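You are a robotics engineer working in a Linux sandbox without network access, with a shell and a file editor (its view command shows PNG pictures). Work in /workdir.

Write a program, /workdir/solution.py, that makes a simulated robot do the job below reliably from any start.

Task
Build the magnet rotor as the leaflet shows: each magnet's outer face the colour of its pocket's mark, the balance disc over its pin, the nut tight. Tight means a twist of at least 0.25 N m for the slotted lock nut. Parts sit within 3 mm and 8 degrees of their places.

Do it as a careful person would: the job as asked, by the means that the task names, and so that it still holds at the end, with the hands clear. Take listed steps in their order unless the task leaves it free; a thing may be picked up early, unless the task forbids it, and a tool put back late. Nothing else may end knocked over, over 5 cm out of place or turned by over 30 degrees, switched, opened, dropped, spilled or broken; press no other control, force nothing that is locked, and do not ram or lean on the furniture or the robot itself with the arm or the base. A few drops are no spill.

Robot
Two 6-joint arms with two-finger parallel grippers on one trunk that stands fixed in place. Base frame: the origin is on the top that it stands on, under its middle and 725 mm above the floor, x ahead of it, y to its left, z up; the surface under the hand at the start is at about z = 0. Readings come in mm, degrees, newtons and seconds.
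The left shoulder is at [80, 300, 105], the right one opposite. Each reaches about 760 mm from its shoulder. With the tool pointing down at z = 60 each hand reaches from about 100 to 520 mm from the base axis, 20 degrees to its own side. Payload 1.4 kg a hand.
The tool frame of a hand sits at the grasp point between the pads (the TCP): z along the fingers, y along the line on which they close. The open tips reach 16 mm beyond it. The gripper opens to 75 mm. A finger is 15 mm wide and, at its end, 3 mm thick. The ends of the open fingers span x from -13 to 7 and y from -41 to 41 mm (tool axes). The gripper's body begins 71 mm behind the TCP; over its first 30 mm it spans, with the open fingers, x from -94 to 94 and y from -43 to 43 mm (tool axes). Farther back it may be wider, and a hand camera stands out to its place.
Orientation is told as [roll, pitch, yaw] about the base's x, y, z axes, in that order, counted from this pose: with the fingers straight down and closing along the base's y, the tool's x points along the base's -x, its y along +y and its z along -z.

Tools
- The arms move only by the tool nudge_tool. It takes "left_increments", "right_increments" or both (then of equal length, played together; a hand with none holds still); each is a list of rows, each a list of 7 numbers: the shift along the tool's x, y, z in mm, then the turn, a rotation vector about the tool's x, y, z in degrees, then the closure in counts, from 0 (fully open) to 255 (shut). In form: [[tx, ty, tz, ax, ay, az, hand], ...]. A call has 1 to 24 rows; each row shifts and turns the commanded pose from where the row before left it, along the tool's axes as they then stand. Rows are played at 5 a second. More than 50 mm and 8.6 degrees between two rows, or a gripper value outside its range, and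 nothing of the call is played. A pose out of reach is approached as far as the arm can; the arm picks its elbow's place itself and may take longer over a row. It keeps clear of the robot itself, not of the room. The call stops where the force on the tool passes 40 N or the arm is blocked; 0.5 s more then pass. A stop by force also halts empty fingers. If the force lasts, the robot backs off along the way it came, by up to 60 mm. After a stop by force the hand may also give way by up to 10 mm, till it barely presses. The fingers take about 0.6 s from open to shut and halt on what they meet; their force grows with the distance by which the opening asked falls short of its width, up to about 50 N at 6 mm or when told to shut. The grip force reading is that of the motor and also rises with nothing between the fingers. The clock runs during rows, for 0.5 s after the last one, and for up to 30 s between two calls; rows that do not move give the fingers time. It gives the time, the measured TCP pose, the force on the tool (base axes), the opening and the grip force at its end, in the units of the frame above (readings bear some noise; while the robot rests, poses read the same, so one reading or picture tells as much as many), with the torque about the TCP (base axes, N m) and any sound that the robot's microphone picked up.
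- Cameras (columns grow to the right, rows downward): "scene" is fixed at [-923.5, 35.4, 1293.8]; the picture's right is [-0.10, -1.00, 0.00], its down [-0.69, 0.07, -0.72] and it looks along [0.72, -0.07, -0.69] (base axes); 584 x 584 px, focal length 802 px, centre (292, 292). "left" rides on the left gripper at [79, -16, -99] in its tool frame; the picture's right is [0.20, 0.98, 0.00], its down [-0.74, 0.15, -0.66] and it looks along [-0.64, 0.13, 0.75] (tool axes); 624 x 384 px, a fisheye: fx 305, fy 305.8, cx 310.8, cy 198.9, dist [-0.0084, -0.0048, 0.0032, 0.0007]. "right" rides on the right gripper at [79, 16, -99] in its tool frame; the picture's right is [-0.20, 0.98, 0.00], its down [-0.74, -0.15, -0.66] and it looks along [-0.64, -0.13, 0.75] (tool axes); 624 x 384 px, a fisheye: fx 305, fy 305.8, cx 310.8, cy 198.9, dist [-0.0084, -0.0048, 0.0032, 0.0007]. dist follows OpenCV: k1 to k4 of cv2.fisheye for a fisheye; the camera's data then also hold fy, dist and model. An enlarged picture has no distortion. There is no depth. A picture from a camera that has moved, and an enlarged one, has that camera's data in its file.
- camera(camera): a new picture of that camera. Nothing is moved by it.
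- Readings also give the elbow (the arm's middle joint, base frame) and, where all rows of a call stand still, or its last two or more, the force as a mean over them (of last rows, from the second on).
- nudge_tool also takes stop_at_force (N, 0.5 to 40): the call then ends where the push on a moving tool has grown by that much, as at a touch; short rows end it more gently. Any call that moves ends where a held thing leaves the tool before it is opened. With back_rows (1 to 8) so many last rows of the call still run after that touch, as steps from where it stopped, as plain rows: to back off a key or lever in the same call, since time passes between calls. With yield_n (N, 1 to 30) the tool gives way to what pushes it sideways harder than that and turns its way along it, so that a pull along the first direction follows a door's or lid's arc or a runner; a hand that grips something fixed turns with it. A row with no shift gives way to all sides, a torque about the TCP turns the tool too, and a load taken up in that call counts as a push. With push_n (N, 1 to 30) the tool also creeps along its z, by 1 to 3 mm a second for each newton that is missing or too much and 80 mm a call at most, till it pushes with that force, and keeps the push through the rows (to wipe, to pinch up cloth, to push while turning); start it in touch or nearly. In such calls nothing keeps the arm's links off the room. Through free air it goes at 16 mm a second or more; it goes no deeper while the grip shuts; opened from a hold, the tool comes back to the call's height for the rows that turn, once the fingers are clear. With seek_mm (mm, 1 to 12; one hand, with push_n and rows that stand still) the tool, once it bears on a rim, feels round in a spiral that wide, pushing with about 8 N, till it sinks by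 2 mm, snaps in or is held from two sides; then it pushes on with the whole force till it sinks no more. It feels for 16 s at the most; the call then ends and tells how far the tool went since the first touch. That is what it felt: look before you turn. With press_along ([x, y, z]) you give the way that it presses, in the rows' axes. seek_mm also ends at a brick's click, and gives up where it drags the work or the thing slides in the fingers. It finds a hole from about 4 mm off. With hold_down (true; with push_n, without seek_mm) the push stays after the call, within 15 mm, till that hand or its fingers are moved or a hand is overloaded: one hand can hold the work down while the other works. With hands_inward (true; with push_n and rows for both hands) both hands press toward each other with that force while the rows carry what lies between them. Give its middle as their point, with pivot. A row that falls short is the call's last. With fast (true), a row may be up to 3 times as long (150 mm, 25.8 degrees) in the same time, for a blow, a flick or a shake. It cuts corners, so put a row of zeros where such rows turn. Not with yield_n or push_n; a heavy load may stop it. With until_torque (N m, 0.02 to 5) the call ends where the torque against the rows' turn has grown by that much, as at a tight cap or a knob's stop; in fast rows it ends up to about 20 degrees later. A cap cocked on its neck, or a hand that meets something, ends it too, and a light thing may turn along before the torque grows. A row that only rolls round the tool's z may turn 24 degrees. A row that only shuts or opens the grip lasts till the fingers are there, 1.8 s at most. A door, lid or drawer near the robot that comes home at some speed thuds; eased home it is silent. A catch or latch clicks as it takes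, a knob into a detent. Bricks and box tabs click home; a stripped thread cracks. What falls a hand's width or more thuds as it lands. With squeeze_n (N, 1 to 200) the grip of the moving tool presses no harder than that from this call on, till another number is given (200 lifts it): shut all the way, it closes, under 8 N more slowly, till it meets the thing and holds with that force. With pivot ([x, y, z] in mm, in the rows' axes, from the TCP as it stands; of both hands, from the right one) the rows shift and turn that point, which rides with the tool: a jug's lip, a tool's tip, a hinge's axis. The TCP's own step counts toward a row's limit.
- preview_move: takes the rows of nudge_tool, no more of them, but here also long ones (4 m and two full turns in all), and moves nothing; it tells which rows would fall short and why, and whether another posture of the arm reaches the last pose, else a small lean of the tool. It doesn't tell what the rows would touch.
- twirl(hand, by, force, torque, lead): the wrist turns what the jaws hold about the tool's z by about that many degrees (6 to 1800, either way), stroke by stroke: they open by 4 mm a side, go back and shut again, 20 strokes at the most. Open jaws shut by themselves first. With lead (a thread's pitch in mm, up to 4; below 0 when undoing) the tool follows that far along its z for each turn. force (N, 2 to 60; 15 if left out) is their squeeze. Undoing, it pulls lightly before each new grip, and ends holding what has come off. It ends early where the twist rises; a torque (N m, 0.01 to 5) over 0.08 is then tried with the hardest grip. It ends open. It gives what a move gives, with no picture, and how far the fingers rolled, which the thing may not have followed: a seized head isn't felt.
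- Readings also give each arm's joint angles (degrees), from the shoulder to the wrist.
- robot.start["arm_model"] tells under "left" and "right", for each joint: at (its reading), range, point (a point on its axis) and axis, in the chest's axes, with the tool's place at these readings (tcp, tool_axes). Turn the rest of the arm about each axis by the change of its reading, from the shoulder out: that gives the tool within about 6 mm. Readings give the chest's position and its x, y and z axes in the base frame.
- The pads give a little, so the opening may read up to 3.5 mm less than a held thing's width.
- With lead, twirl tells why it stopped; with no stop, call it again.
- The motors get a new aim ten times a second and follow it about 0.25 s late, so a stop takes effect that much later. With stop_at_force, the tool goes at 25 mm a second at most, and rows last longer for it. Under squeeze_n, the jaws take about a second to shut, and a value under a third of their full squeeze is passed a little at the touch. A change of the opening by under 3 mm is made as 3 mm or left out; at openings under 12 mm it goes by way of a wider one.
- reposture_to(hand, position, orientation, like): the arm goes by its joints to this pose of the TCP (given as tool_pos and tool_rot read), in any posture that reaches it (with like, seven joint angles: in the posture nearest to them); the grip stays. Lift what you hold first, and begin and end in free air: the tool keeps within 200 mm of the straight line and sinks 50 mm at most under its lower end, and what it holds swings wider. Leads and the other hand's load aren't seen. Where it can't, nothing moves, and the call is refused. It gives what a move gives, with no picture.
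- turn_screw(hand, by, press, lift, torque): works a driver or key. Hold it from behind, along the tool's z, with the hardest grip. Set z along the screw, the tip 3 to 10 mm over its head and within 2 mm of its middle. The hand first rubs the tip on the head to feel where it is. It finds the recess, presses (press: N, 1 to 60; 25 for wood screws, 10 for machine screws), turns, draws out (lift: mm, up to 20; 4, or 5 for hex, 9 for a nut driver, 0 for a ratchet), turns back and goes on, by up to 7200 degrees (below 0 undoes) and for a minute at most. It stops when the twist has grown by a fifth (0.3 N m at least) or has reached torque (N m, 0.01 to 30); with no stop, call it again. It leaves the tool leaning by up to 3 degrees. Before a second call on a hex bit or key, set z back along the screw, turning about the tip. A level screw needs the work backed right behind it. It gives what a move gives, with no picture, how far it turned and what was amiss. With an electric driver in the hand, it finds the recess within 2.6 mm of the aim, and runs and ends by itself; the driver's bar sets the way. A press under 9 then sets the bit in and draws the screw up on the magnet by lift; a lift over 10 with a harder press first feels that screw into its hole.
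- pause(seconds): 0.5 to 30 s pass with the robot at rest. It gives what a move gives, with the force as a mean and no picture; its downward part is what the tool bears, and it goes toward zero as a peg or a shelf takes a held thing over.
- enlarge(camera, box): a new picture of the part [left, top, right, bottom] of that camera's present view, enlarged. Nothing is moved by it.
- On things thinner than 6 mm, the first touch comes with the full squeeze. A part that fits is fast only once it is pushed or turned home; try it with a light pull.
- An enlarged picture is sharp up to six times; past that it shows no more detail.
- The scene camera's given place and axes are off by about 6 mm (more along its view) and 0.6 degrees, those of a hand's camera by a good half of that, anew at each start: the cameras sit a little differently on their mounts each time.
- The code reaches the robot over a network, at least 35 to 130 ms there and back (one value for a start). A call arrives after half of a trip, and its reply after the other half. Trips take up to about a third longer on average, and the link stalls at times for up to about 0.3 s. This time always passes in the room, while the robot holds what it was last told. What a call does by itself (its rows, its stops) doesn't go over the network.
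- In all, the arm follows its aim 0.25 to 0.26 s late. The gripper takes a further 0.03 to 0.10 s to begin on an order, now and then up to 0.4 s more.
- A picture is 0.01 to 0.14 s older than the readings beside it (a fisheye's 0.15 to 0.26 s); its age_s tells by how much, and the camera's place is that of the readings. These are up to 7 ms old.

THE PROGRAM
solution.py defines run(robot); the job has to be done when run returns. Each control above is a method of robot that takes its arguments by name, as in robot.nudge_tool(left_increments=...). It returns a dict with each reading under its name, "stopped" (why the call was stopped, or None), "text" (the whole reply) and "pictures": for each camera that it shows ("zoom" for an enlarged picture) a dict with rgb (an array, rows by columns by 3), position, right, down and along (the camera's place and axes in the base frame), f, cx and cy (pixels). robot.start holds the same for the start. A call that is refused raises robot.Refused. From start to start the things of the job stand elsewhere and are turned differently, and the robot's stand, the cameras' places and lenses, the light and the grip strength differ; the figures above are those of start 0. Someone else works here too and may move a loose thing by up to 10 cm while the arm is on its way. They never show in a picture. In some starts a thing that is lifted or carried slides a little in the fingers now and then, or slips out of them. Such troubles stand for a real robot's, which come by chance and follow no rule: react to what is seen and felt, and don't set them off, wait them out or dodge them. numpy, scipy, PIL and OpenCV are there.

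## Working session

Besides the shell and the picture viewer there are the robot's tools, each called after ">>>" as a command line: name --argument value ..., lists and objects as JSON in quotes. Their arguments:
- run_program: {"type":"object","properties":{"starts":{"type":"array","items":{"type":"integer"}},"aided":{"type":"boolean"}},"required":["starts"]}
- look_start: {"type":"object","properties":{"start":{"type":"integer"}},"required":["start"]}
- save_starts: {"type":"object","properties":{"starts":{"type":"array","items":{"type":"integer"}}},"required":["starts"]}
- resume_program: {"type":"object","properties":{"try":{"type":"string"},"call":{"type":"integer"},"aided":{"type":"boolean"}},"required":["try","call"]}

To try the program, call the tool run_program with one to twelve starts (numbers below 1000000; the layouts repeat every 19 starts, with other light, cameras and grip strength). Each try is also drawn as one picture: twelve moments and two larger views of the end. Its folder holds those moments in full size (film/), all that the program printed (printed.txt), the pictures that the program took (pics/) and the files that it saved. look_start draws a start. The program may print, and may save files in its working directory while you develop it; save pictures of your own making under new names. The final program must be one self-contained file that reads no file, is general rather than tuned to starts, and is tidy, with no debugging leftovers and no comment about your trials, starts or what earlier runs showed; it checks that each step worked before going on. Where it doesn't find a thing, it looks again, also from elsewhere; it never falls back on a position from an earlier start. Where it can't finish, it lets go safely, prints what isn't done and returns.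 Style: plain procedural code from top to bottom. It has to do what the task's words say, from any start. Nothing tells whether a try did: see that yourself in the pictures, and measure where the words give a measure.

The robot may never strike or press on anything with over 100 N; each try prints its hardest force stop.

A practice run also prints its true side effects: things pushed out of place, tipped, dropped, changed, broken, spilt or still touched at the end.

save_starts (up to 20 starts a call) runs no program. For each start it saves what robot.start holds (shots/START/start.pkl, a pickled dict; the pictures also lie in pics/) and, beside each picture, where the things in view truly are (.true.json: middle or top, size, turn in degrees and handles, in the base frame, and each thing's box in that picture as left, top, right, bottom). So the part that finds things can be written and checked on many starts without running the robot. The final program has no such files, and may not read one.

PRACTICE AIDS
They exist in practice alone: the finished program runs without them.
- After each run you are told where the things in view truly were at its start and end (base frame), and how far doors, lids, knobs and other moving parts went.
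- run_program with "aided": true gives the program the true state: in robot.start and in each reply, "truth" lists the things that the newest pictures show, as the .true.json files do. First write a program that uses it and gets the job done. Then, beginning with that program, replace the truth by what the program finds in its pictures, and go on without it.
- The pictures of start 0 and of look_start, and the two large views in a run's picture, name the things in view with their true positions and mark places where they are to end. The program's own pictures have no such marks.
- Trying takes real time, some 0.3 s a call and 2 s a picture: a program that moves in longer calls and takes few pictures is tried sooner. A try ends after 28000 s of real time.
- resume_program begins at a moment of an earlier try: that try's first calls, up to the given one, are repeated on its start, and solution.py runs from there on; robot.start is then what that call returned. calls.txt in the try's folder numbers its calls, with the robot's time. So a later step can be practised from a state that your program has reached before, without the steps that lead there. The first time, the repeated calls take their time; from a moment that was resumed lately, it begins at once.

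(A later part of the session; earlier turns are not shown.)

```bash
cd /workdir && cat parts/p7_job.py
```

```text
# ---------------------------------------------------------------- the job

def set_up(robot):
    missing = [new_thing(kind) for kind in (CORE, HOLDER, HOLDER, DISC, NUT)]
    cell = Record(robot=robot, arms=[], things=[], sightings=[], missing=missing, core=missing[0], filled=set(),
                  room=None, pin=None, chance=np.random.default_rng(0), setbacks=0)
    for name, side in (("left", 1), ("right", -1)):
        cell.arms.append(Record(name=name, foot=np.array([60.0, 300.0 * side, 0.0]), errors=np.zeros(9), warmth=0.0,
                                sag=np.array([0, 0.2, -0.2, 0.05, 0, 0]), lag=np.zeros(6), opening=OPEN, load=None))
    listen(cell, robot.start)
    for arm in cell.arms:
        picture = robot.start["pictures"][arm.name]
        left, _, right = np.linalg.svd(np.column_stack([picture[axis] for axis in ("right", "down", "along")]))
        arm.mount = inv(arm.reading) @ frame(picture["position"], left @ right)
        arm.lens = view_of(picture, np.eye(4))
        arm.command = arm.reading
    return cell


def draw_in(cell, arm):
    """From the starting pose first back towards the arm's own foot, then up into the parked pose."""
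    T = tool(arm)
    inward = (arm.foot - T[:3, 3]) * [1, 1, 0]
    glide(cell, arm, shifted(T, 80 * inward / norm(inward) + 25 * UP), 25)
    swing(cell, arm, [TUCKED, PARKED], rest=2)


def look_round(cell):
    """Calibrate the cameras and look over the bench."""
    for arm in cell.arms:
        for q in [PARKED, *lookouts(cell, arm, (0, 35))]:
            travel(cell, arm, q, OPEN)
            if calibrate_camera(cell, arm):
                break
        else:
            raise Trouble(f"the {arm.name} camera does not make out its fingers")
    survey(cell)


def find_pin(cell):
    """Look at the core from several sides for the direction of its pin, which is that of a red pocket."""
    search(cell)
    arm = min(cell.arms, key=lambda arm: apart(arm.foot, cell.core.pose))
    details = {angle: [] for angle in range(0, 360, 90)}
    for count, q in enumerate(viewpoints(cell, arm, cell.core, 115 + 15 * cell.setbacks)):
        travel(cell, arm, q, OPEN)
        core = measure(cell, arm, cell.core, 25)
        for angle in details if core is not None else ():
            detail = pin_detail(cell.core.view, core @ flat((0, 0, 0), angle))
            details[angle] += [] if detail is None else [detail]
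        means = {angle: np.mean(values or [0]) for angle, values in details.items()}
        say('pin', {angle: np.round(100 * np.array(values)) for angle, values in details.items()})
        second, best = sorted(means.values())[2:]
        if count >= 2 and best > max(0.07 / (1 + cell.setbacks), 2 * second):
            cell.pin = max(means, key=means.get)
            return
    raise Trouble("the pin does not show")


def choose_magnet(cell, wanted):
    """Share the magnets out among the empty pockets. Returns the easiest pair with one of the wanted pockets."""
    grasps, magnets, empty = grasps_of(BAR), all_of(cell, BAR), sorted(set(range(8)) - cell.filled)
    take = np.array([ease_of_taking(cell, grasps, magnet) for magnet in magnets])
    give = np.array([ease_of_giving(cell, grasps, magnets[0], pocket(index, -RELEASE_DEPTH)) for index in empty])
    score = np.minimum(take[:, None], give).max((2, 3))
    loose = np.array([magnet.holder is None for magnet in magnets]) & take.any((1, 2))
    score += 20 * (score > 7) + 30 * np.outer(loose, np.isin(empty, wanted))
    score += cell.chance.uniform(0, 3 * cell.setbacks, score.shape)
    pairs = [pair for pair in zip(*linear_sum_assignment(score, maximize=True)) if empty[pair[1]] in wanted]
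    say('pairs', [(int(r), empty[c], int(score[r, c])) for r, c in zip(*linear_sum_assignment(score, maximize=True))])
    row, column = max(pairs, key=lambda pair: score[pair])
    return magnets[row], empty[column]


def inspect_pocket(cell, arm, index):
    """Look whether a pocket is full: from where the arm is, or else from the pocket's own side."""
    core = measure(cell, arm, cell.core)
    if core is not None and read_pockets(cell, core)[index] is not None:
        return
    mouth = cell.core.pose @ pocket(index)
    for q in sorted(viewpoints(cell, arm, cell.core), key=lambda q: apart(true_pose(arm, q) @ arm.mount, mouth)):
        travel(cell, arm, q, OPEN)
        core = measure(cell, arm, cell.core, 25)
        if core is not None and read_pockets(cell, core)[index] is not None:
            return


def fit_magnet(cell, pockets, count):
    """Fill one more of these pockets, unless so many of them are full already."""
    search(cell)
    if len(cell.filled & set(pockets)) >= count:
        return
    magnet, index = choose_magnet(cell, pockets)
    arm, place = fetch(cell, magnet, [pocket(index, -RELEASE_DEPTH)])
    core = enter(cell, arm, pocket(index), 30, 0.7)
    glide(cell, arm, core @ place @ inv(arm.hold), 4, rest=1)
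    say('deep', index, load_offset(arm, core @ place))
    if load_offset(arm, core @ place)[2] > 7:
        raise Trouble("the magnet sticks in its pocket")
    let_go(cell, arm, 30)
    mislay(cell, magnet, magnet.pose)
    inspect_pocket(cell, arm, index)
    say('released', _true('magnet', magnet.pose[:3, 3]))
    search(cell)
    if index not in cell.filled:
        raise Trouble("the magnet is not in its pocket")


def lower_disc(cell, arm, place):
    """Lower the disc along the shaft, let it go, and look how it sits; over the pin, feel round for the hole."""
    disc = arm.load
    if abs(wrap(heading(place[:3, 0]) - cell.pin)) < 1:
        core = line_up(cell, arm, raised(place, PIN_TOP + 4), 1.3)
        for yaw in (0, 3, -3, 6, -6):
            glide(cell, arm, core @ place @ flat(-5 * UP, yaw) @ inv(arm.hold), 3, rest=1)
            say('lower', yaw, load_offset(arm, core @ place), _seen(arm, place))
            if load_offset(arm, core @ place)[2] < 4:
                break
    else:
        glide(cell, arm, cell.core.pose @ raised(place, PIN_TOP - 5) @ inv(arm.hold), 3, rest=1)
    let_go(cell, arm, 35)
    sight_on_shaft(cell, arm, disc)


def find_hole(cell, disc):
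    """Look at the disc on the shaft from one side after another until its hole shows."""
    arm = min(cell.arms, key=lambda arm: apart(arm.foot, cell.core.pose))
    for q in viewpoints(cell, arm, cell.core, 115 + 15 * cell.setbacks):
        travel(cell, arm, q, OPEN)
        sight_on_shaft(cell, arm, disc)
        if disc.hole_shows:
            return


def turn_disc(cell, disc):
    """Lift the disc off the pin that it rests on, and turn its hole towards the pin."""
    if not disc.hole_shows:
        find_hole(cell, disc)
    stroke = best_stroke(cell, disc, 0, PIN_TOP + 35)
    arm, span = stroke.arm, stroke.high - stroke.low
    amount = np.clip(wrap(cell.pin - heading(disc.slot[:3, 0])), -span, span)
    first = (stroke.low + stroke.high - amount) / 2
    travel(cell, arm, joints_for(arm, stroke_pose(stroke, cell.core.pose, first, PIN_TOP + 35)), stroke.grasp.opening)
    core = sight_on_shaft(cell, arm, disc)
    yaw = heading(disc.slot[:3, 0])
    amount = np.clip(wrap(cell.pin - yaw), stroke.low - first - 5, stroke.high - first + 5)
    say('turn disc', yaw, cell.pin, amount, stroke.low, stroke.high, first)
    if disc.slot[2, 3] < 2.5:
        return
    grip(cell, arm, disc, grasp_of(DISC, first - yaw, stroke.grasp.lean), core @ disc.slot)
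    float_to(cell, arm, stroke_pose(stroke, core, first, PIN_TOP + 4), 4)
    sweep(cell, stroke, raised(core, PIN_TOP + 4), first + amount)
    lower_disc(cell, arm, flat((0, 0, 0), yaw + amount))


def fit_disc(cell):
    search(cell)
    disc = all_of(cell, DISC)[0]
    if disc.holder is None:
        offsets = np.arange(-180, 180, 30)
        places = [flat((0, 0, 0), cell.pin + offset) for offset in offsets]
        arm, place = fetch(cell, disc, places, 9 * (offsets != 0) + abs(offsets) / 30)
        enter(cell, arm, raised(place, SHAFT_TOP), 20, 1.3)
        lower_disc(cell, arm, place)
    for _ in range(5):
        if disc.slot[2, 3] < 2.5:
            return
        turn_disc(cell, disc)
    raise Trouble("the disc does not go over its pin")


def start_nut(cell, nut):
    """Put the nut on the shaft and lower it until the thread takes it."""
    places = [flat(HUB_TOP * UP, yaw) for yaw in range(0, 360, 30)]
    arm, place = fetch(cell, nut, places)
    core = enter(cell, arm, raised(place, SHAFT_TOP - HUB_TOP), 20, 1.3)
    glide(cell, arm, core @ raised(place, NUT_CATCH - HUB_TOP - 3) @ inv(arm.hold), 3, rest=1)
    say('nut down', load_offset(arm, core), _seen(arm, place))
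    let_go(cell, arm, 25)


def turn_nut(cell, stroke, nut):
    """Give the nut one stroke, in short pulls once it is nearly down. Tells whether it withstood a firm one."""
    arm, span = stroke.arm, stroke.high - stroke.low
    axis = raised(sight_on_shaft(cell, arm, nut), nut.slot[2, 3] + 1.5)
    shut_on(cell, arm, stroke_pose(stroke, axis, stroke.high), stroke.grasp, NUT.name)
    down, slack_twist = nut.slot[2, 3] < HUB_TOP + 1.5, arm.moment[2]
    for yaw in np.linspace(stroke.high, stroke.low, 2 + down * int(span / 30))[1:]:
        sweep(cell, stroke, axis, yaw, PITCH + 1, 4.0 if down else 8.0)
        firm = down and arm.moment[2] - slack_twist > FIRM_TWIST
        say('swept', stroke.high - hand_yaw(stroke, axis), slack_twist, arm.moment * 10, _true(NUT.name))
        if firm:
            break
    set_opening(cell, arm, stroke.grasp.opening)
    sweep(cell, stroke, axis, stroke.high)
    return firm


def fit_nut(cell):
    """Run the nut down stroke by stroke until it has withstood a firm pull twice in a row."""
    search(cell)
    nut = all_of(cell, NUT)[0]
    if nut.holder is None:
        start_nut(cell, nut)
    stroke = best_stroke(cell, nut, HUB_TOP, NUT_CATCH + 25)
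    say('stroke', stroke.arm.name, stroke.grasp.lean, stroke.low, stroke.high)
    above = stroke_pose(stroke, cell.core.pose, stroke.high, NUT_CATCH + 25)
    travel(cell, stroke.arm, joints_for(stroke.arm, above), stroke.grasp.opening)
    firm_pulls = 0
    for _ in range(4 + int(2000 / (stroke.high - stroke.low))):
        firm_pulls = firm_pulls + 1 if turn_nut(cell, stroke, nut) else 0
        if firm_pulls == 2:
            return
    raise Trouble("the nut does not come tight")


def persist(cell, step, *details):
    """Carry out a step; after a setback clear the hands and try again. Tells whether it got done."""
    for cell.setbacks in range(8):
        try:
            if cell.setbacks:
                free_hands(cell)
            step(cell, *details)
            _save(cell)
            return True
        except (Trouble, cell.robot.Refused) as trouble:
            print(f"Setback: {trouble}.")
            say('SETBACK', trouble)
    return False


def stand_clear(cell):
    free_hands(cell)
    for arm in cell.arms:
        park(cell, arm)


def run(robot):
    cell = set_up(robot)
    for arm in cell.arms:
        draw_in(cell, arm)
    steps = [("looking over the bench", look_round), ("finding the pin", find_pin)]
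    for colour, pockets in (("red", (0, 2, 4, 6)), ("blue", (1, 3, 5, 7))):
        steps += [(f"{colour}-out magnet {count}", fit_magnet, pockets, count) for count in (1, 2, 3, 4)]
    steps += [("the balance disc", fit_disc), ("the lock nut", fit_nut)]
    while steps and persist(cell, *steps[0][1:]):
        steps.pop(0)
    undone = [step[0] for step in steps] + ["drawing the hands back"] * (not persist(cell, stand_clear))
    print("Not done: " + ", ".join(undone) + "." if undone else "The rotor is built.")
```

```bash
cd /workdir && cat parts/p3_models.py parts/p5_search.py
```

```text
# ---------------------------------------------------------------- the parts' shapes
# An edge model has a row for each sample: its point, the edge's direction, the way to its
# inner side, the normal of the face that shows it, and how the colour changes inwards.

RED, BLUE, DARK, BRIGHT, ANY = np.array([[0, 1, 0, 0], [0, 0, 1, 0], [-1, 0, 0, 0], [1, 0, 0, 0], [0, 0, 0, 0]], float)
UP = np.array([0.0, 0.0, 1.0])


def line(a, b, inward, facing, colour, spacing=2.5):
    a, b = np.array(a, float), np.array(b, float)
    count = int(norm(b - a) / spacing + 0.5)
    points = a + np.outer((np.arange(count) + 0.5) / max(count, 1), b - a)
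    return np.hstack([points, np.tile(np.r_[(b - a) / norm(b - a), inward, facing, colour], (count, 1))])


def panel(corners, colour):
    """The edges of a flat face whose corners run anticlockwise."""
    corners = np.array(corners, float)
    facing = np.cross(corners[1] - corners[0], corners[2] - corners[1])
    facing /= norm(facing)
    return np.vstack([line(a, b, np.cross(facing, b - a) / norm(b - a), facing, colour)
                      for a, b in zip(corners, np.roll(corners, -1, 0))])


def circle(radius, z, count, colour=ANY, foot=False):
    """A level circle: the rim of a top face, or the foot of a round wall."""
    out, up = ring(1, 0, count), np.tile(UP, (count, 1))
    sides = [up, out] if foot else [-out, up]
    return np.hstack([ring(radius, z, count), np.cross(up, out), *sides, np.tile(colour, (count, 1))])


def outline(eye, corners, colour=ANY, spacing=2.5):
    """The silhouette of a convex body as seen from the eye."""
    middle = corners.mean(0)
    axes = np.linalg.svd([middle - eye])[2]
    seen = (corners - eye) @ axes.T
    rim = corners[ConvexHull(seen[:, 1:] / seen[:, :1]).vertices]
    lines = []
    for a, b in zip(rim, np.roll(rim, -1, 0)):
        inward = np.cross(eye - a, b - a)
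        inward *= np.sign(inward @ (middle - a)) / norm(inward)
        lines.append(line(a, b, inward, (eye - a) / norm(eye - a), colour, spacing))
    return np.vstack(lines)


def placed(edges, T):
    directions = edges[:, 3:12].reshape(-1, 3, 3) @ T[:3, :3].T
    return np.hstack([carry(T, edges[:, :3]), directions.reshape(-1, 9), edges[:, 12:]])


def box(size, bevel=0.0, foot=(0, 0, 0)):
    signs = np.array(list(itertools.product((-1, 1), repeat=3)))
    corners = np.vstack([signs * (np.array(size) / 2 - bevel * (1 - axis)) for axis in np.eye(3)])
    return np.unique(corners, axis=0) + foot + size[2] / 2 * UP


def drum(radius, bottom, top, count=24):
    return np.vstack([ring(radius, bottom, count), ring(radius, top, count)])


def in_sight(points, eye, bodies, margin):
    """Which points none of these convex bodies, grown by the margin, hides from the eye."""
    clear = np.ones(points.shape[:-1], bool)
    for body in bodies:
        planes = ConvexHull(body).equations
        start = planes[:, :3] @ eye + planes[:, 3] - margin
        rate = (points - eye) @ planes[:, :3].T + 1e-9
        enter = np.where(rate < 0, -start / rate, 0).max(-1)
        clear &= enter >= np.where(rate > 0, -start / rate, 1).min(-1).clip(max=1)
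    return clear


def unhidden(edges, eye, bodies, margin):
    return edges[in_sight(edges[:, :3], eye, bodies, margin)]


def finger_edges(width):
    lines = []
    for side in (-1, 1):
        for a, b, inward in (((6, 0, 15.7), (-3.5, 0, 15.7), (0, 0, -1)),
                             ((-6.62, 0, 13), (-19.68, 0, -2), (1, 0, 0)),
                             ((6.7, 1.4, 16), (6.7, 3, 16), (0, 0, -1)),
                             ((7, 3.08, 13), (7, 6.81, -8), (0, -side, 0))):
            a, b = ((x, side * (width / 2 + out), z) for x, out, z in (a, b))
            lines.append(line(a, b, inward, (0.6, 0, -0.8), DARK, 0.7 if a[2] == 16 else 2.0))
    return np.vstack(lines)


def finger_bodies(width):
    levels = [[(7, 3, 16), (-5, 3, 16), (7, 7, -10), (-27, 6, -10)],
              [(7, 7, -10), (-27, 6, -10), (7, 34, -62), (-72, 30, -62)]]
    return [np.array([(x, side * (width / 2 + t), z) for x, out, z in level for t in (0, out)])
            for level in levels for side in (-1, 1)]


def core_edges(eye):
    parts = [circle(55, -0.6, 60), circle(8.1, SHAFT_TOP, 20)]
    for index in range(8):
        colour = BLUE if index % 2 else RED
        top = panel([(49.56, -8.18, 0), (54.11, -8.18, 0), (54.11, 8.18, 0), (49.56, 8.18, 0)], colour)
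        side = panel([(55.3, -7.35, -17.1), (55.3, 7.35, -17.1), (55.3, 7.35, -1.3), (55.3, -7.35, -1.3)], colour)
        parts.append(placed(np.vstack([top, side]), flat((0, 0, 0), 45 * index)))
    return unhidden(np.vstack(parts), eye, [drum(11, 0, SHAFT_TOP - 2, 10)], 0)


def magnet_edges(eye):
    """The silhouette, and the seam where the red half meets the blue one."""
    edges = outline(eye, box(MAGNET, 0.6), spacing=1.5)
    edges[:, 12:] = np.where(edges[:, :1] > 0, RED, BLUE)
    seams = [line((0, 13 * s, 1), (0, 13 * s, 44), (1, 0, 0), (0, s, 0), (RED - BLUE) / 2, 1.5) for s in (-1, 1)]
    seams += [line((0, -12, z), (0, 12, z), (1, 0, 0), s * UP, (RED - BLUE) / 2, 1.5) for s, z in ((-1, 0), (1, 45))]
    return np.vstack([edges] + seams)


def holder_edges(eye, slots=()):
    """The white block and the magnets that stand in these slots."""
    corners = np.array([(54.7, -59.7, 0), (54.7, 59.7, 0), (-54.7, 59.7, 0), (-54.7, -59.7, 0)])
    parts = [panel(corners + HOLDER_TOP * UP, BRIGHT)[::2]]
    parts += [line(a, b, UP, (a + b) / norm(a + b), ANY, 8) for a, b in zip(corners, np.roll(corners, -1, 0))]
    magnets = [box(MAGNET - 16 * UP, 0.6, slot + 16 * UP) for slot in slots]
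    edges = np.vstack(parts + [outline(eye, magnet, ANY, 3) for magnet in magnets])
    return unhidden(edges[(edges[:, 2] < 20) | (edges[:, 2] > 21.5)], eye, magnets, -0.3)


def disc_edges(eye):
    edges = np.vstack([circle(50, PLATE_TOP - 0.2, 80), circle(50, 0.2, 80, foot=True), circle(20.7, HUB_TOP, 36),
                       circle(21, PLATE_TOP, 36, foot=True), circle(12.5, HUB_TOP, 30)])
    return unhidden(edges, eye, [drum(21, PLATE_TOP, HUB_TOP, 16)], -0.5)


def nut_edges(eye):
    return np.vstack([outline(eye, drum(19, 0.2, NUT_HEIGHT - 0.2, 48), ANY, 2),
                      circle(18.8, NUT_HEIGHT, 40), circle(12.7, NUT_HEIGHT, 40)])


def pocket(index, height=0.0):
    """A magnet over a pocket, in the core's frame, with the colour of the mark outwards; even pockets are red."""
    return flat((0, 0, 0), 45 * index) @ flat((POCKET_RADIUS, 0, height), 180 * (index % 2))


def kind_of(name, edges, hull, blocks, level, period, tilt_error):
    """Blocks are x, y, half sizes, corner radius and top; the period is that of its outline's turn."""
    middle = (hull.max(0) + hull.min(0)) / 2
    return Record(name=name, edges=edges, hull=hull, blocks=blocks, level=level, period=period,
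                  tilt_error=tilt_error, middle=middle, radius=norm(hull - middle, axis=1).max())


SLOTS = np.array([[x, y, SLOT_FLOOR] for x in (-24, 24) for y in (-32, 32)])
CORE = kind_of("rotor core", core_edges, np.vstack([drum(55, -18, 0), ring(10, SHAFT_TOP, 6)]),
               [(0, 0, 0, 0, 55, 0), (0, 0, 0, 0, 12, 35), (0, 0, 0, 0, 10, SHAFT_TOP), (0, 0, 0, 0, 92, -82)],
               CORE_TOP, 90, 0.2)
HOLDER = kind_of("magnet holder", holder_edges, box((110, 120, HOLDER_TOP)), [(0, 0, 55, 60, 0, HOLDER_TOP)], 0.0, 180, 0.4)
BAR = kind_of("magnet", magnet_edges, box(MAGNET), [(0, 0, 4, 13, 0, 45)], 0.0, 360, 2.0)
DISC = kind_of("balance disc", disc_edges, np.vstack([drum(50, 0, PLATE_TOP, 16), ring(21, HUB_TOP, 12)]),
               [(0, 0, 0, 0, 50, PLATE_TOP), (0, 0, 0, 0, 21, HUB_TOP)], 0.0, 0, 0.5)
NUT = kind_of("lock nut", nut_edges, drum(19, 0, NUT_HEIGHT, 12), [(0, 0, 0, 0, 19, NUT_HEIGHT)], 0.0, 0, 2.0)
LEAFLET = kind_of("leaflet", None, np.array([(x, y, z) for x in (-210, 210) for y, z in ((-96, 0), (57, 265), (96, 0))]),
                  [(0, 9.5 * step + 10, 215, 116 - 9.5 * step, 10, 33 * step + 38) for step in range(8)], 0.0, 360, 0.5)


# ---------------------------------------------------------------- searching

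CELL = 4.0
BENCH = np.pad(grid(CELL, 420, 640) + [360, 0], ((0, 0), (0, 1))).reshape(211, 321, 3)
LYING = [turn(1, 90), turn(1, -90), turn(0, 90), turn(0, -90)]


def bench_charts(view, height):
    """Two maps of a level plane, 1 for yes, -1 for no and 0 where unseen: unlike the bench; red or blue."""
    points = BENCH + height * UP
    uv = project(view, points)
    seen = inside(view, uv) & in_sight(points, view.pose[:3, 3], view.bodies, 2)
    red, green, blue = np.moveaxis(np.log(sample(cv2.blur(view.rgb, (2, 2)), uv) + 5), -1, 0)
    tint = np.dstack([(red - blue) / 2, green - (red + blue) / 2, green])
    greenish = seen & (tint[..., 1] > 0.09)
    if greenish.sum() < 500:
        return 0.0 * seen, 0.0 * seen
    warmer, greener, lighter = np.moveaxis(tint - np.median(tint[greenish], axis=0), -1, 0)
    unlike = np.maximum(np.hypot(warmer, greener) / 0.04 - 2.5, (-lighter - 0.65) / 0.15).clip(-1, 1)
    gaudy = np.float32(seen & (abs(warmer) > 0.17) & (greener < -0.2))
    gaudy = cv2.dilate(gaudy, cv2.getStructuringElement(cv2.MORPH_ELLIPSE, (7, 7)))
    return seen * unlike, 2 * cv2.GaussianBlur(gaudy, (0, 0), 1) - 1


def likeness(chart, within, around):
    """For each place on a map, how far it says yes at the points within and no at the points around."""
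    kernel = np.zeros((151, 151), np.float32)
    for points, sign in ((within, 1), (around, -1)):
        np.add.at(kernel, tuple(np.round(points[:, :2] / CELL).astype(int).T + 75), sign / len(points) / 2)
    return cv2.filter2D(np.float32(chart), -1, kernel, borderType=cv2.BORDER_CONSTANT)


def rings(*radii):
    return np.vstack([ring(radius, 0, 80) for radius in radii])


def likely_spots(cell, view, thing):
    """The places on the bench that look most like this thing."""
    kind = thing.kind
    if thing.handled:
        view = behind(view, view.bodies + core_bodies(cell) + [
            carry(other.pose, box((18, 36, 52)) if other.kind is BAR else 1.06 * other.kind.hull)
            for other in cell.things if other.kind in (BAR, LEAFLET)])
    if kind is CORE:
        unlike, gaudy = bench_charts(view, CORE_TOP - 4)
        score = likeness(unlike, rings(25, 48), rings(70, 85)) + likeness(gaudy, rings(53), rings(20, 85)) - 1.1
    elif kind is HOLDER:
        unlike, gaudy = bench_charts(view, 25)
        score = likeness(unlike, rings(25, 50), rings(85, 95)) + likeness(gaudy, rings(40), rings(85)) - 1.1
    elif kind is BAR:
        score = likeness(bench_charts(view, 14)[1], rings(6, 14), rings(50)) - 0.55
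    elif kind is DISC:
        score = likeness(bench_charts(view, 4)[0], rings(28, 42), rings(60, 66)) - 0.72 + 0.25 * thing.handled
    else:
        score = likeness(bench_charts(view, 7)[0], rings(14), rings(32, 38)) - 0.75 + 0.25 * thing.handled
    spots = []
    while score.max() > 0 and len(spots) < 3:
        spots.append(BENCH[np.unravel_index(score.argmax(), score.shape)])
        say('spot', kind.name, spots[-1], score.max())
        score[norm(BENCH - spots[-1], axis=-1) < 60] = 0
    return spots


def resting(kind, spot, R):
    """The pose of a thing that rests in this attitude with its middle over a spot."""
    T = frame(spot, R) @ frame(-kind.middle)
    return raised(T, spot[2] - carry(T, kind.hull)[:, 2].min())


def attitudes(thing):
    """The ways in which a thing may stand or lie."""
    kind = thing.kind
    ways = [turn(2, yaw) for yaw in np.arange(0, kind.period or 1, 10 if kind is BAR else 6)]
    if kind is BAR:
        ways += [turn(2, yaw) @ R for yaw in range(0, 180, 10) for R in LYING]
    elif thing.handled:
        ways += [turn(2, yaw) @ turn(1, tilt) for yaw in range(0, 360, 30) for tilt in (12, 24)]
    return ways


def slot_colours(view, T):
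    return [painted(view, T @ flat(slot), 22) for slot in SLOTS]


def fit_holder(view, holder, T):
    """A holder's outline is nearly square, so its magnets decide how it stands. Returns its pose and the fit's quality."""
    turned = locate(view, holder, holder_edges, [T @ flat((0, 0, 0), 90)], 8)[0]
    T = max(T, turned, key=lambda T: norm([colour or 0 for colour in slot_colours(view, T)]))
    slots = [slot for slot, colour in zip(SLOTS, slot_colours(view, T)) if abs(colour or 0) > 0.3]
    if not slots:
        return T, 0.0
    return locate(view, holder, lambda eye: holder_edges(eye, slots), [spun(T, (0, 0, 0), yaw) for yaw in (-4, 0, 4)], 12)


def read_slots(cell, holder, T):
    """Note which slots of a holder, just seen at T, bear a magnet, and which way round."""
    say('slots', slot_colours(holder.view, T))
    for slot, colour in zip(SLOTS, slot_colours(holder.view, T)):
        known = [magnet for magnet in riders(cell, holder) if apart(magnet.slot, slot) < 1]
        if colour is not None and abs(colour) > 0.6:
            magnet = known[0] if known else new_thing(BAR, holder=holder)
            magnet.slot = flat(slot, 180 * (colour < 0))
            magnet.pose = holder.pose @ magnet.slot
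            cell.things += [] if known else [magnet]
        elif colour is not None and abs(colour) < 0.15 and known:
            cell.things.remove(known[0])


def read_pockets(cell, T):
    """Note which pockets of the core, just seen at T, have a magnet flush in them, the right way round.

    Returns how well each pocket bears that out; None for one that is hidden.
    """
    view = behind(cell.core.view, cell.core.view.bodies + core_bodies(cell)[1:])
    colours = [painted(view, T @ pocket(index, -MAGNET[2]), MAGNET[2]) for index in range(8)]
    say('pockets', [c if c is None else round(float(c), 2) for c in colours])
    cell.filled |= {index for index, colour in enumerate(colours) if colour is not None and colour > 0.6}
    return colours


def count_magnets(cell):
    """Keep a magnet on the missing list just as long as fewer than eight are accounted for."""
    lost = [thing for thing in cell.missing if thing.kind is BAR]
    complete = len(cell.filled) + len(all_of(cell, BAR)) >= 8
    if complete:
        cell.missing = [thing for thing in cell.missing if thing not in lost]
    elif not cell.missing:
        cell.missing.append(new_thing(BAR, min(all_of(cell, HOLDER), key=lambda holder: len(riders(cell, holder))).pose))


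def plausible(cell, thing, view, T):
    """Whether a thing may truly lie as it was fitted, and isn't one that is known already."""
    if not thing.handled:
        twin = any(apart(T, other.pose) < 105 for other in all_of(cell, thing.kind))
        return abs(T[2, 3] - thing.kind.level) < 70 and T[2, 2] > 0.98 and not twin
    lowest = carry(T, thing.kind.hull)[:, 2].min()
    if not -12 < lowest < (CORE_TOP + 25 if apart(T, cell.core.pose) < 75 else 32):
        return False
    if thing.kind is not BAR:
        return True
    in_slot = T[2, 2] > 0.9 and any(apart(T, holder.pose) < 62 for holder in all_of(cell, HOLDER))
    twin = any(norm(carry(T, BAR.middle) - carry(other.pose, BAR.middle)) < 12 for other in all_of(cell, BAR))
    return (painted(view, T) or 0) > 0.6 and not in_slot and not twin


def identify(cell, arm, thing, spot, span=0.0):
    """Look closely whether a missing thing is at this spot, and take it in if so."""
    kind = thing.kind
    guesses = [resting(kind, spot, R) if thing.handled else frame(spot + kind.level * UP, R) for R in attitudes(thing)]
    span += 12 + kind.radius / 4
    view = close_up(cell, arm, carry(guesses[0], kind.hull), span + 15 * thing.handled + 4)
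    if view is None:
        return False
    view = behind(view, view.bodies + core_bodies(cell))
    T, quality = locate(view, thing, kind.edges, guesses, span)
    if kind is HOLDER:
        T, quality = fit_holder(view, thing, T)
    say('identify', kind.name, quality, T[:3, 3], T[2, :3], _true(kind.name, T[:3, 3]))
    if quality < (0.62 if thing.handled else 0.7) or not plausible(cell, thing, view, T):
        return False
    cell.missing.remove(thing)
    cell.things.append(thing)
    thing.view = view
    read_details(cell, thing, note(cell, arm, thing, T))
    return True


def read_details(cell, thing, T):
    """Read a holder's slots, the core's pockets or the disc's hole. Returns the pose, the disc's with x to the hole."""
    if thing.kind is HOLDER:
        read_slots(cell, thing, T)
    if thing.kind is CORE:
        read_pockets(cell, T)
    spin = flat((0, 0, 0), (hole_turn(thing.view, T) or 0) if thing.kind is DISC else 0)
    thing.pose = thing.pose @ spin
    if thing.sighting is not None:
        thing.sighting.seen = thing.sighting.seen @ spin
    return T @ spin


def look_in_fixtures(cell, arm, thing):
    """See whether a missing thing has come to sit in a slot, in a pocket or on the shaft. Tells whether it has."""
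    for base in [cell.core] + (all_of(cell, HOLDER) if thing.kind is BAR else []):
        T = measure(cell, arm, base, 20) if in_view(arm, base) else None
        if T is not None and thing.kind is BAR:
            read_details(cell, base, T)
            count_magnets(cell)
        elif T is not None and measure_on_shaft(cell, thing, T):
            cell.missing.remove(thing)
            cell.things.append(thing)
        if thing not in cell.missing:
            return True
    return False


def scan(cell, arm):
    """Take a wide picture and follow up whatever in it may be one of the missing things."""
    picture = cell.robot.camera(camera=arm.name)["pictures"][arm.name]
    for thing in list(cell.missing):
        if thing not in cell.missing or thing.handled and look_in_fixtures(cell, arm, thing):
            continue
        for spot in likely_spots(cell, hand_view(arm, picture), thing):
            taken = any(apart(spot, other.pose) < other.kind.radius * 0.8
                        for other in cell.things if other.kind is not LEAFLET)
            if (thing.handled or not taken) and identify(cell, arm, thing, spot):
                break
    return picture


def lookouts(cell, arm, swings):
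    """Joint readings high above the bench with the camera looking down."""
    inward = -np.sign(arm.foot[1])
    q = np.array([[inward * swing, *PARKED[1:4], 30 * side, -108 * side] for side in (1, -1) for swing in swings[::side]])
    return q[clearance(cell, arm, q, OPEN) > 30]


def place_leaflet(cell, chart):
    """Find the leaflet, which the arms must keep clear of, by its lower edge and its two ends."""
    def patch(ys, near, far):
        return np.array([(side * x, y, 0) for y in ys for x in range(near, far, 4) for side in (-1, 1)])

    within = np.vstack([patch((-84, -70), 0, 200), patch(range(-88, -60, 2), 170, 200)])
    around = np.vstack([patch((-108, -122), 0, 200), patch(range(-104, -76, 2), 225, 255)])
    scores = np.array([likeness(chart.clip(-1, 1), within @ turn(2, yaw).T, around @ turn(2, yaw).T)
                       for yaw in range(0, 360, 3)])
    step, *place = np.unravel_index(scores.argmax(), scores.shape)
    cell.things.append(new_thing(LEAFLET, flat(BENCH[tuple(place)], 3 * step)))
    say('leaflet', BENCH[tuple(place)], 3 * step, scores.max())


def survey(cell):
    """Look over the whole bench with both hands, and note where it is bare."""
    shots = []
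    for arm in cell.arms:
        for q in lookouts(cell, arm, (0, 35, 70)):
            travel(cell, arm, q, OPEN)
            known = cell.core in cell.things
            shots.append((arm, arm.reading, scan(cell, arm)))
            if known and in_view(arm, cell.core):
                measure(cell, arm, cell.core, 45)
    chart = np.zeros(BENCH.shape[:2], np.float32)
    for arm, reading, picture in shots:
        unlike = bench_charts(hand_view(Record(**{**vars(arm), "reading": reading}), picture), 0)[0]
        chart += (unlike + unlike.clip(max=0)) / 2
    place_leaflet(cell, chart)
    cell.room = CELL * cv2.distanceTransform(np.uint8(cv2.blur(chart, (5, 5)) < -0.1), cv2.DIST_L2, 5)


def in_view(arm, thing):
    T, points = tool(arm), carry(thing.pose, thing.kind.hull)
    camera = T @ arm.mount
    framed = inside(arm.lens, pixels(arm.lens, carry(inv(camera), points)))
    return np.mean(framed & in_sight(points, camera[:3, 3], [carry(T, body) for body in finger_bodies(arm.width)], 2)) > 0.9


def search_near(cell, thing):
    """Look for a thing round the place where it was last known to be."""
    below = thing.pose[:3, 3] * [1, 1, 0]
    by_core = thing.handled and apart(below, cell.core.pose) < 110
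    target = cell.core if by_core else new_thing(thing.kind, flat(below))
    for arm in sorted(cell.arms, key=lambda arm: apart(arm.foot, below)):
        for q in viewpoints(cell, arm, target, 200)[:3]:
            travel(cell, arm, q, OPEN)
            scan(cell, arm)
            for spot in [below] * thing.handled + [cell.core.pose[:3, 3]] * int(by_core):
                if thing in cell.missing:
                    identify(cell, arm, thing, spot, 40)
            if thing not in cell.missing:
                return


def search(cell):
    """Look for the missing things: first where they were, then everywhere."""
    count_magnets(cell)
    while cell.missing:
        thing = cell.missing[0]
        if thing.pose is not None:
            search_near(cell, thing)
        for swings, arm in itertools.product(((-25, 17, 52), (0, 35, 70)), cell.arms):
            for q in lookouts(cell, arm, swings):
                if thing in cell.missing:
                    travel(cell, arm, q, OPEN)
                    scan(cell, arm)
        if thing in cell.missing:
            raise Trouble(f"the {thing.kind.name} is not to be found")
        count_magnets(cell)
```

```bash
cd /workdir && cat parts/p4_vision.py
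```

```text
# ---------------------------------------------------------------- seeing

def view_of(picture, pose, bodies=(), warmth=0.0):
    """A picture as brightness, redness, blueness and greenness, with its camera and what is in the way."""
    rgb = np.float32(picture["rgb"] * np.exp([-warmth / 2, 0, warmth / 2]))
    red, green, blue = np.moveaxis(cv2.GaussianBlur(rgb, (0, 0), 1.0), -1, 0)
    features = np.dstack([red + green + blue + 30, 4 * (red - green), 4 * (blue - red), 4 * (2 * green - red - blue)])
    return Record(rgb=rgb, features=features, pose=pose, bodies=list(bodies),
                  f=np.array([picture["f"], picture.get("fy", picture["f"])]),
                  centre=np.array([picture["cx"], picture["cy"]]) - 0.5, dist=picture.get("dist"))


def pixels(lens, local):
    """Where points in the camera's axes lie in its picture."""
    if lens.dist is None:
        return lens.centre + lens.f * local[..., :2] / np.maximum(local[..., 2:], 1)
    off_axis = norm(local[..., :2], axis=-1, keepdims=True) + 1e-9
    angle = np.arctan2(off_axis, local[..., 2:])
    return lens.centre + lens.f * local[..., :2] / off_axis * angle * np.polyval([*lens.dist[::-1], 1], angle**2)


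def project(view, points):
    return pixels(view, (points - view.pose[:3, 3]) @ view.pose[:3, :3])


def inside(view, uv):
    return ((uv > 3) & (uv < np.array(view.features.shape[1::-1]) - 4)).all(-1)


def sample(image, uv):
    grid = np.float32(uv).reshape(-1, uv.shape[-2], 2)
    values = cv2.remap(image, grid[..., 0], grid[..., 1], cv2.INTER_LINEAR, borderMode=cv2.BORDER_REPLICATE)
    return values.reshape(uv.shape[:-1] + image.shape[2:])


def scale_at(view, point):
    """Pixels to a millimetre."""
    return view.f[0] / max((point - view.pose[:3, 3]) @ view.pose[:3, 2], 30)


def hand_view(arm, picture):
    T = tool(arm)
    bodies = [carry(T, body) for body in finger_bodies(arm.width)]
    if arm.load is not None:
        bodies.append(carry(T @ arm.hold, arm.load.kind.hull))
    return view_of(picture, T @ arm.mount, bodies, arm.warmth)


def close_up(cell, arm, points, margin=0.0):
    """An enlarged picture of these points and what lies round them; None if they are out of sight."""
    points = np.vstack([points + margin * step for step in ring(1, 0, 8)])
    uv = pixels(arm.lens, carry(inv(tool(arm) @ arm.mount), points))
    if inside(arm.lens, uv).mean() < 0.3:
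        return None
    size = np.array(arm.lens.features.shape[1::-1])
    low, high = (uv.min(0) - 4).clip(0, size - 24), (uv.max(0) + 4).clip(24, size)
    reply = cell.robot.enlarge(camera=arm.name, box=[int(value) for value in (*low, *high)])
    return hand_view(arm, reply["pictures"]["zoom"])


def behind(view, bodies):
    """The same view with these bodies in the way."""
    return Record(**{**vars(view), "bodies": list(bodies)})


def core_bodies(cell):
    bodies = [drum(55.5, -62, -1, 16), drum(11, 0, SHAFT_TOP, 8)]
    return [carry(cell.core.pose, body) for body in bodies] if cell.core in cell.things else []


def visible_edges(view, model, T):
    eye = view.pose[:3, 3]
    edges = unhidden(placed(model(carry(inv(T), eye)), T), eye, view.bodies, 0.8)
    sight = eye - edges[:, :3]
    facing = (sight * edges[:, 9:12]).sum(1) > 0.2 * norm(sight, axis=1)
    return placed(edges[facing & inside(view, project(view, edges[:, :3]))], inv(T))


def edge_normals(view, edges):
    """Each edge's place in the picture, and the way across it to its inner side."""
    uv = project(view, edges[:, :3])
    along, inward = (project(view, edges[:, :3] + 0.1 * edges[:, k:k + 3]) - uv for k in (3, 6))
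    across = along[:, ::-1] * [-1, 1] / (norm(along, axis=1, keepdims=True) + 1e-9)
    return uv, across * np.sign((inward * across).sum(1, keepdims=True))


def contrast(change, colours, brightness):
    return np.where(colours.any(-1), (change * colours).sum(-1), norm(change, axis=-1)) / (4 * brightness)


def best_match(view, model, poses, shifts, spacing):
    """Of all these poses, each moved by each shift, the one whose edges show the most contrast."""
    reach = max(1.0, 0.6 * spacing * scale_at(view, poses[0][:3, 3]))
    features = cv2.GaussianBlur(view.features, (0, 0), 0.6 * reach)
    best, most = poses[0], -np.inf
    for T in poses:
        edges = placed(visible_edges(view, model, T), T)
        edges = edges[::1 + len(edges) // 120]
        if len(edges) < 15:
            continue
        across = reach * edge_normals(view, edges)[1]
        uv = project(view, edges[:, :3] + shifts[:, None])
        inner, outer = sample(features, uv + across), sample(features, uv - across)
        steps = contrast(inner - outer, edges[:, 12:], (inner + outer)[..., 0] / 2)
        score = (steps.clip(-0.1, 0.1) * inside(view, uv)).mean(1)
        if score.max() > most:
            best, most = shifted(T, shifts[score.argmax()]), score.max()
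    return best


def grid(spacing, *spans):
    axes = [spacing * np.arange(-int(span / spacing), int(span / spacing) + 1) for span in spans]
    return np.stack(np.meshgrid(*axes, indexing="ij"), -1).reshape(-1, len(spans))


def find_edges(view, edges, reach):
    """For each edge the nearest strong step within so many pixels: its place, normal and whether there is one."""
    uv, across = edge_normals(view, edges)
    reach = max(3, int(reach))
    offsets = np.arange(-reach - 1, reach + 2)
    profile = sample(view.features, uv[:, None] + across[:, None] * offsets[:, None])
    steps = contrast(profile[:, 2:] - profile[:, :-2], edges[:, None, 12:], profile[..., 0].mean(1, keepdims=True))
    rows = np.arange(len(edges))
    peak = (np.minimum(steps, 0.064 + 0.2 * steps) * (1 - 0.5 * (offsets[1:-1] / reach)**2)).argmax(1)
    for _ in range(2):
        peak = peak.clip(1, 2 * reach - 1)
        peak += np.argmax([steps[rows, peak + k] for k in (-1, 0, 1)], axis=0) - 1
    found = (peak > 0) & (peak < 2 * reach)
    peak = peak.clip(1, 2 * reach - 1)
    before, top, after = (steps[rows, peak + k] for k in (-1, 0, 1))
    offset = peak - reach + np.clip(0.5 * (before - after) / np.minimum(before - 2 * top + after, -1e-9), -1, 1)
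    return uv + across * offset[:, None], across, found & (top > 0.02)


def fit_edges(view, model, guess, spread, reaches=(3, 2, 1.2, 0.8)):
    """The pose that lays a model on the picture's edges, and the share of its edges that are borne out.

    The spread tells how far each of the six parts of a step may well lead from the guess.
    """
    T, scale, prior = guess, scale_at(view, guess[:3, 3]), np.array(spread, float)**-2
    nudges = [step_pose(0.01 * unit) for unit in np.eye(6)]
    for reach in reaches:
        edges = visible_edges(view, model, T)
        if len(edges) < 20:
            return guess, 0.0
        seen, across, found = find_edges(view, placed(edges, T), reach * scale)

        def misses(pose):
            return ((seen - project(view, carry(pose, edges[:, :3]))) * across).sum(1) / scale

        for width in (0.5 * reach, 0.5 * reach, 0.3 * reach, 0.3 * reach):
            miss = misses(T)
            slope = np.column_stack([(miss - misses(T @ nudge)) / 0.01 for nudge in nudges])
            weighted = slope.T * found / (1 + (miss / width)**2)**2 / (2 * width)**2
            T = T @ step_pose(np.linalg.solve(weighted @ slope + np.diag(prior),
                                              weighted @ miss - prior * step_between(guess, T)))
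    return T, np.mean(found & (abs(misses(T)) < max(0.5, 1 / scale)))


def colours_at(view, points):
    """1 where the picture is red, -1 where it is blue, else 0."""
    values = sample(view.features, project(view, points))
    red, blue = (values[..., channel] / (4 * values[..., 0]) for channel in (1, 2))
    return 1.0 * ((red > 0.09) & (red > -0.7 * blue)) - 1.0 * (blue > 0.09)


def painted(view, T, lowest=1.0):
    """How well a magnet at T bears out the colours: 1 fully, -1 if they are swapped; None if it is hidden."""
    spots = [line((2 * x, -9, 45), (2 * x, 9, 45), UP, UP, ANY) for x in (-1, 1)]
    for x, y in itertools.product((-1, 1), repeat=2):
        spots.append(line((2 * x, 13 * y, lowest), (2 * x, 13 * y, 44.5), UP, (0, y, 0), ANY, 6))
        spots.append(line((4 * x, 6 * y, lowest), (4 * x, 6 * y, 44.5), UP, (x, 0, 0), ANY, 4))
    spots = visible_edges(view, lambda eye: np.vstack(spots), T)
    if len(spots) < 6:
        return None
    return np.mean(colours_at(view, carry(T, spots[:, :3])) * np.sign(spots[:, 0]))


def pin_detail(view, T):
    """How much fine detail shows where a pin on T's x axis would stand out from the plain top; None if hidden."""
    points = np.vstack([ring(radius, z, 8) for radius in (1.2, 2.5) for z in np.arange(1, PIN_TOP + 1, 1.5)])
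    points, eye = points + [PIN_RADIUS, 0, 0], carry(inv(T), view.pose[:3, 3])
    backdrop = points + (points - eye) * points[:, 2:] / (eye[2] - points[:, 2:])
    uv = project(view, carry(T, points))
    clear = (norm(backdrop, axis=1) < 36) & in_sight(backdrop, eye, [drum(13.5, 0, SHAFT_TOP + 1, 12)], 0)
    clear &= inside(view, uv) & in_sight(carry(T, points), view.pose[:3, 3], view.bodies, 2)
    if clear.sum() < 20:
        return None
    fine, coarse = (cv2.GaussianBlur(np.log(view.features[..., 0]), (0, 0), blur * scale_at(view, T[:3, 3]))
                    for blur in (0.2, 1.2))
    return sample(abs(fine - coarse), uv[clear]).mean()


def hole_turn(view, T):
    """By how much the small hole of a disc at T lies turned from its x axis; None if it doesn't show."""
    angles = np.arange(0, 360, 0.5)
    spots = np.vstack([ring(1.8, PLATE_TOP, 12), ring(4.4, PLATE_TOP, 12)]) + [PIN_RADIUS, 0, 0]
    points = carry(T, spots @ turn(2, -angles))
    uv = project(view, points)
    bodies = view.bodies + [carry(T, drum(21, PLATE_TOP, HUB_TOP))]
    seen = inside(view, uv) & in_sight(points, view.pose[:3, 3], bodies, 0.3)
    values = sample(view.features, uv)
    steps = contrast(values[:, :12] - values[:, 12:], ANY, values[:, 12:, 0])
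    score = np.percentile(steps * seen[:, :12] * seen[:, 12:], 30, axis=1)
    near = abs(wrap(angles - angles[score.argmax()])) < 8
    say('hole', score.max(), score[~near].max(), angles[score.argmax()])
    if score.max() < max(0.04, 2 * score[~near].max()):
        return None
    weights = (score - score.max() / 2).clip(0) * near
    return heading(weights @ ring(1, 0, len(angles)))


# ---------------------------------------------------------------- measuring

def calibrate_camera(cell, arm):
    """Find where the camera truly sits from the outline of the open fingers, and its cast from their grey."""
    T = tool(arm)
    edges = finger_edges(arm.width)
    view = close_up(cell, arm, carry(T, edges[:, :3]), 8)
    view.bodies = []
    shifts = grid(1.0, 10, 10, 7) * [1, 1, 2] @ view.pose[:3, :3].T
    guess = best_match(view, lambda eye: edges, [T], shifts, 1.5)
    seen, quality = fit_edges(view, lambda eye: edges, guess, (9, 9, 9, 0.01, 0.01, 0.01), (2, 1.2, 0.8))
    if quality > 0.7:
        arm.mount = inv(seen) @ T @ arm.mount
        spots = [(x, side * arm.width / 2, z) for x in (-4, 0, 4) for z in (-4, 0, 4, 8) for side in (-1, 1)]
        red, _, blue = sample(view.rgb, project(view, carry(seen, spots))).mean(0)
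        arm.warmth += np.log(red / blue)
    return quality > 0.7


def levelled(T, height):
    return flat([*T[:2, 3], height], heading(T[:3, 0]))


def calibrate_arms(cell):
    """Fit the joints' errors to all that has been seen: things stand level, and the core stays put."""
    side, q, seen, level, tilt_error, core = (np.array([getattr(sighting, name) for sighting in cell.sightings])
                                              for name in ("side", "q", "seen", "level", "tilt_error", "core"))
    error = 0.3 + norm(seen[:, :3, 3], axis=1) / 250

    def placings(errors):
        poses = [true_pose(arm, q, own) for arm, own in zip(cell.arms, errors.reshape(2, 9))]
        return np.where(side[:, None, None], poses[1], poses[0]) @ seen

    def misses(errors):
        T = placings(errors)
        parts = [errors / np.tile([2.0] * 6 + [0.7] * 3, 2), (T[:, 2, 3] - level) / error,
                 np.degrees(T[:, 0, 2]) / tilt_error, np.degrees(T[:, 1, 2]) / tilt_error]
        if core.any():
            middle = np.average(T[core], axis=0, weights=error[core]**-2)
            parts += [((T[core, :2, 3] - middle[:2, 3]) / error[core, None]).ravel(),
                      np.degrees(T[core, :3, 0] @ middle[:3, 1]) / 0.5]
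        return np.concatenate(parts)

    errors = least_squares(misses, np.concatenate([arm.errors for arm in cell.arms]), loss="soft_l1", f_scale=2).x
    cell.arms[0].errors, cell.arms[1].errors = errors.reshape(2, 9)
    for sighting, T in zip(cell.sightings, placings(errors)):
        if sighting.thing.sighting is sighting:
            sighting.thing.pose = levelled(T, sighting.level)
    for thing in cell.things:
        if thing.holder is not None:
            thing.pose = thing.holder.pose @ thing.slot


def new_thing(kind, pose=None, holder=None):
    """A thing that rides on a holder or on the core has its slot there; a handled one may lie anyhow."""
    return Record(kind=kind, pose=pose, holder=holder, slot=None, handled=kind is BAR, sighting=None, view=None,
                  hole_shows=False)


def note(cell, arm, thing, T):
    """Take in that a thing's view shows it standing at T. Returns that pose by the improved calibration."""
    if thing.handled:
        thing.pose = T
        return T
    kind, seen = thing.kind, inv(tool(arm)) @ T
    thing.sighting = Record(thing=thing, side=cell.arms.index(arm), q=joints(arm, arm.reading), seen=seen,
                            level=kind.level, tilt_error=kind.tilt_error, core=kind is CORE)
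    cell.sightings.append(thing.sighting)
    calibrate_arms(cell)
    change = tool(arm) @ seen @ inv(T)
    thing.view.pose, thing.view.bodies = change @ thing.view.pose, [carry(change, body) for body in thing.view.bodies]
    return change @ T


def all_of(cell, kind):
    return [thing for thing in cell.things if thing.kind is kind]


def riders(cell, holder):
    return [thing for thing in cell.things if thing.holder is holder]


def model_of(cell, thing):
    if thing.kind is not HOLDER:
        return thing.kind.edges
    return lambda eye: holder_edges(eye, [magnet.slot[:3, 3] for magnet in riders(cell, thing)])


def locate(view, thing, model, guesses, span):
    """Fit a thing within a span of one of these poses. Returns its pose and the quality of the fit.

    An arm that is not yet calibrated misjudges the distance, so nearer and farther are tried as well.
    """
    spacing, tilt = max(2.0, span / 12), 8 if thing.handled else 4
    shifts = np.pad(grid(spacing, span, span), ((0, 0), (0, 1)))
    spread = (20, 20, 15, tilt, tilt, 10 if thing.kind.period else 0.01)
    ray, fits = guesses[0][:3, 3] - view.pose[:3, 3], []
    for farther in (0,) if thing.handled else (0, -0.04, 0.04, -0.08, 0.08, -0.12, 0.12):
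        guess = best_match(view, model, [shifted(T, farther * ray) for T in guesses], shifts, spacing)
        fits.append(fit_edges(view, model, guess, spread, (2 * spacing, 3, 2, 1.2, 0.8)))
        if not 0.2 < fits[-1][1] < 0.8:
            break
    return max(fits, key=lambda fit: fit[1])


def measure(cell, arm, thing, span=14.0):
    """The pose of a thing as seen from where the arm is; None if it isn't there."""
    kind = thing.kind
    points = carry(thing.pose, kind.hull)
    if arm.load is not None:
        points = np.vstack([points, carry(tool(arm) @ arm.hold, arm.load.kind.hull)])
    view = close_up(cell, arm, points, span)
    if view is None:
        return None
    if arm.load is not None:
        measure_load(cell, arm, view)
    hiding = [carry(rider.pose, rider.kind.hull) for rider in riders(cell, thing)] if kind is CORE else core_bodies(cell)
    thing.view = behind(view, view.bodies + hiding)
    guesses = [spun(thing.pose, kind.middle, yaw) for yaw in ((-6, -3, 0, 3, 6) if kind.period else [0])]
    T, quality = locate(thing.view, thing, model_of(cell, thing), guesses, span)
    return note(cell, arm, thing, T) if quality > 0.55 else None


def measure_on_shaft(cell, thing, core):
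    """Find the disc or the nut on the shaft in the core's latest view. Tells whether it is there."""
    view, model = cell.core.view, thing.kind.edges
    view = behind(view, view.bodies[:4] + core_bodies(cell))
    yaw = heading((inv(core) @ thing.pose)[:3, 0])
    heights = np.arange(0 if thing.kind is DISC else HUB_TOP, 42, 1.0)
    guess = best_match(view, model, [core @ flat((0, 0, 0), yaw)], np.outer(heights, core[:3, 2]), 1.5)
    T, quality = fit_edges(view, model, guess, (0.7, 0.7, 4, 2, 2, 0.01))
    slot = inv(core) @ T
    say('on shaft', thing.kind.name, quality, step_between(np.eye(4), slot), _true(thing.kind.name))
    if quality < 0.5 or norm(slot[:2, 3]) > 3:
        return False
    angle = hole_turn(view, T) if thing.kind is DISC else None
    thing.holder, thing.slot = cell.core, flat(slot[2, 3] * UP, yaw + (angle or 0))
    thing.hole_shows = angle is not None
    thing.pose = cell.core.pose @ thing.slot
    return True


def viewpoints(cell, arm, thing, nearest=115):
    """Joint readings for looking at a thing, each as unlike those before it as can be."""
    middle = carry(thing.pose, thing.kind.middle)
    for distance in nearest + np.array([0, 55, 125, 205]):
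        poses = np.array([frame(middle, leaning(yaw, lean)) @ frame((0, 0, -distance))
                          for yaw in range(0, 360, 20) for lean in (0, 12, 24, 36, 48)])
        q = joints_for(arm, poses[comfort(cell, arm, poses, OPEN) > 15])
        q = q[clearance(cell, arm, q + arm.errors[:6], OPEN) > 25] if len(q) else q
        if len(q) > 3:
            break
    q = q[(abs(q[:, 4]) < 35) & (abs(q[:, 5]) < 95)]
    chosen = [q[norm(q[:, 4:] * [3, 1], axis=1).argmin()]] if len(q) else []
    while 0 < len(chosen) < min(6, len(q)):
        chosen.append(q[np.min([norm((q - old) * [1, 1, 1, 2, 2, 1], axis=1) for old in chosen], axis=0).argmax()])
    return chosen


def measure_load(cell, arm, view):
    """Refresh how the load sits in the fingers, and note that it has been seen there.

    The soft pads let it tilt a little, and it may have slid along the tool's x and z or turned about its y.
    """
    T, hold = tool(arm), arm.gripped

    def model(eye):
        return placed(arm.load.kind.edges(carry(inv(hold), eye)), hold)

    bare = behind(view, view.bodies[:4] + core_bodies(cell))
    seen, quality = fit_edges(bare, model, T, (0.7, 0.4, 0.5, 1.2, 0.8, 0.6))
    step = step_between(T, seen)
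    if quality < 0.65 or norm(step[:3]) > 1.5 or abs(step[4]) > 1.5:
        pad = frame((0, 0, 10))
        poses = [T @ pad @ frame(R=turn(1, pitch)) @ inv(pad) for pitch in range(-24, 25, 3)]
        shifts = (grid(1.0, 10, 0, 10) + [0, 0, 4]) @ T[:3, :3].T
        slid, better = fit_edges(bare, model, best_match(bare, model, poses, shifts, 1.5), (3, 0.4, 3, 1.2, 5, 0.6))
        say('slid?', quality, step, better, step_between(T, slid))
        if better > max(0.6, quality):
            seen, quality = slid, better
            arm.gripped = inv(T) @ seen @ hold
    if quality > 0.55:
        arm.hold, arm.load_seen = inv(T) @ seen @ hold, True
        view.bodies[4] = carry(T @ arm.hold, arm.load.kind.hull)
```

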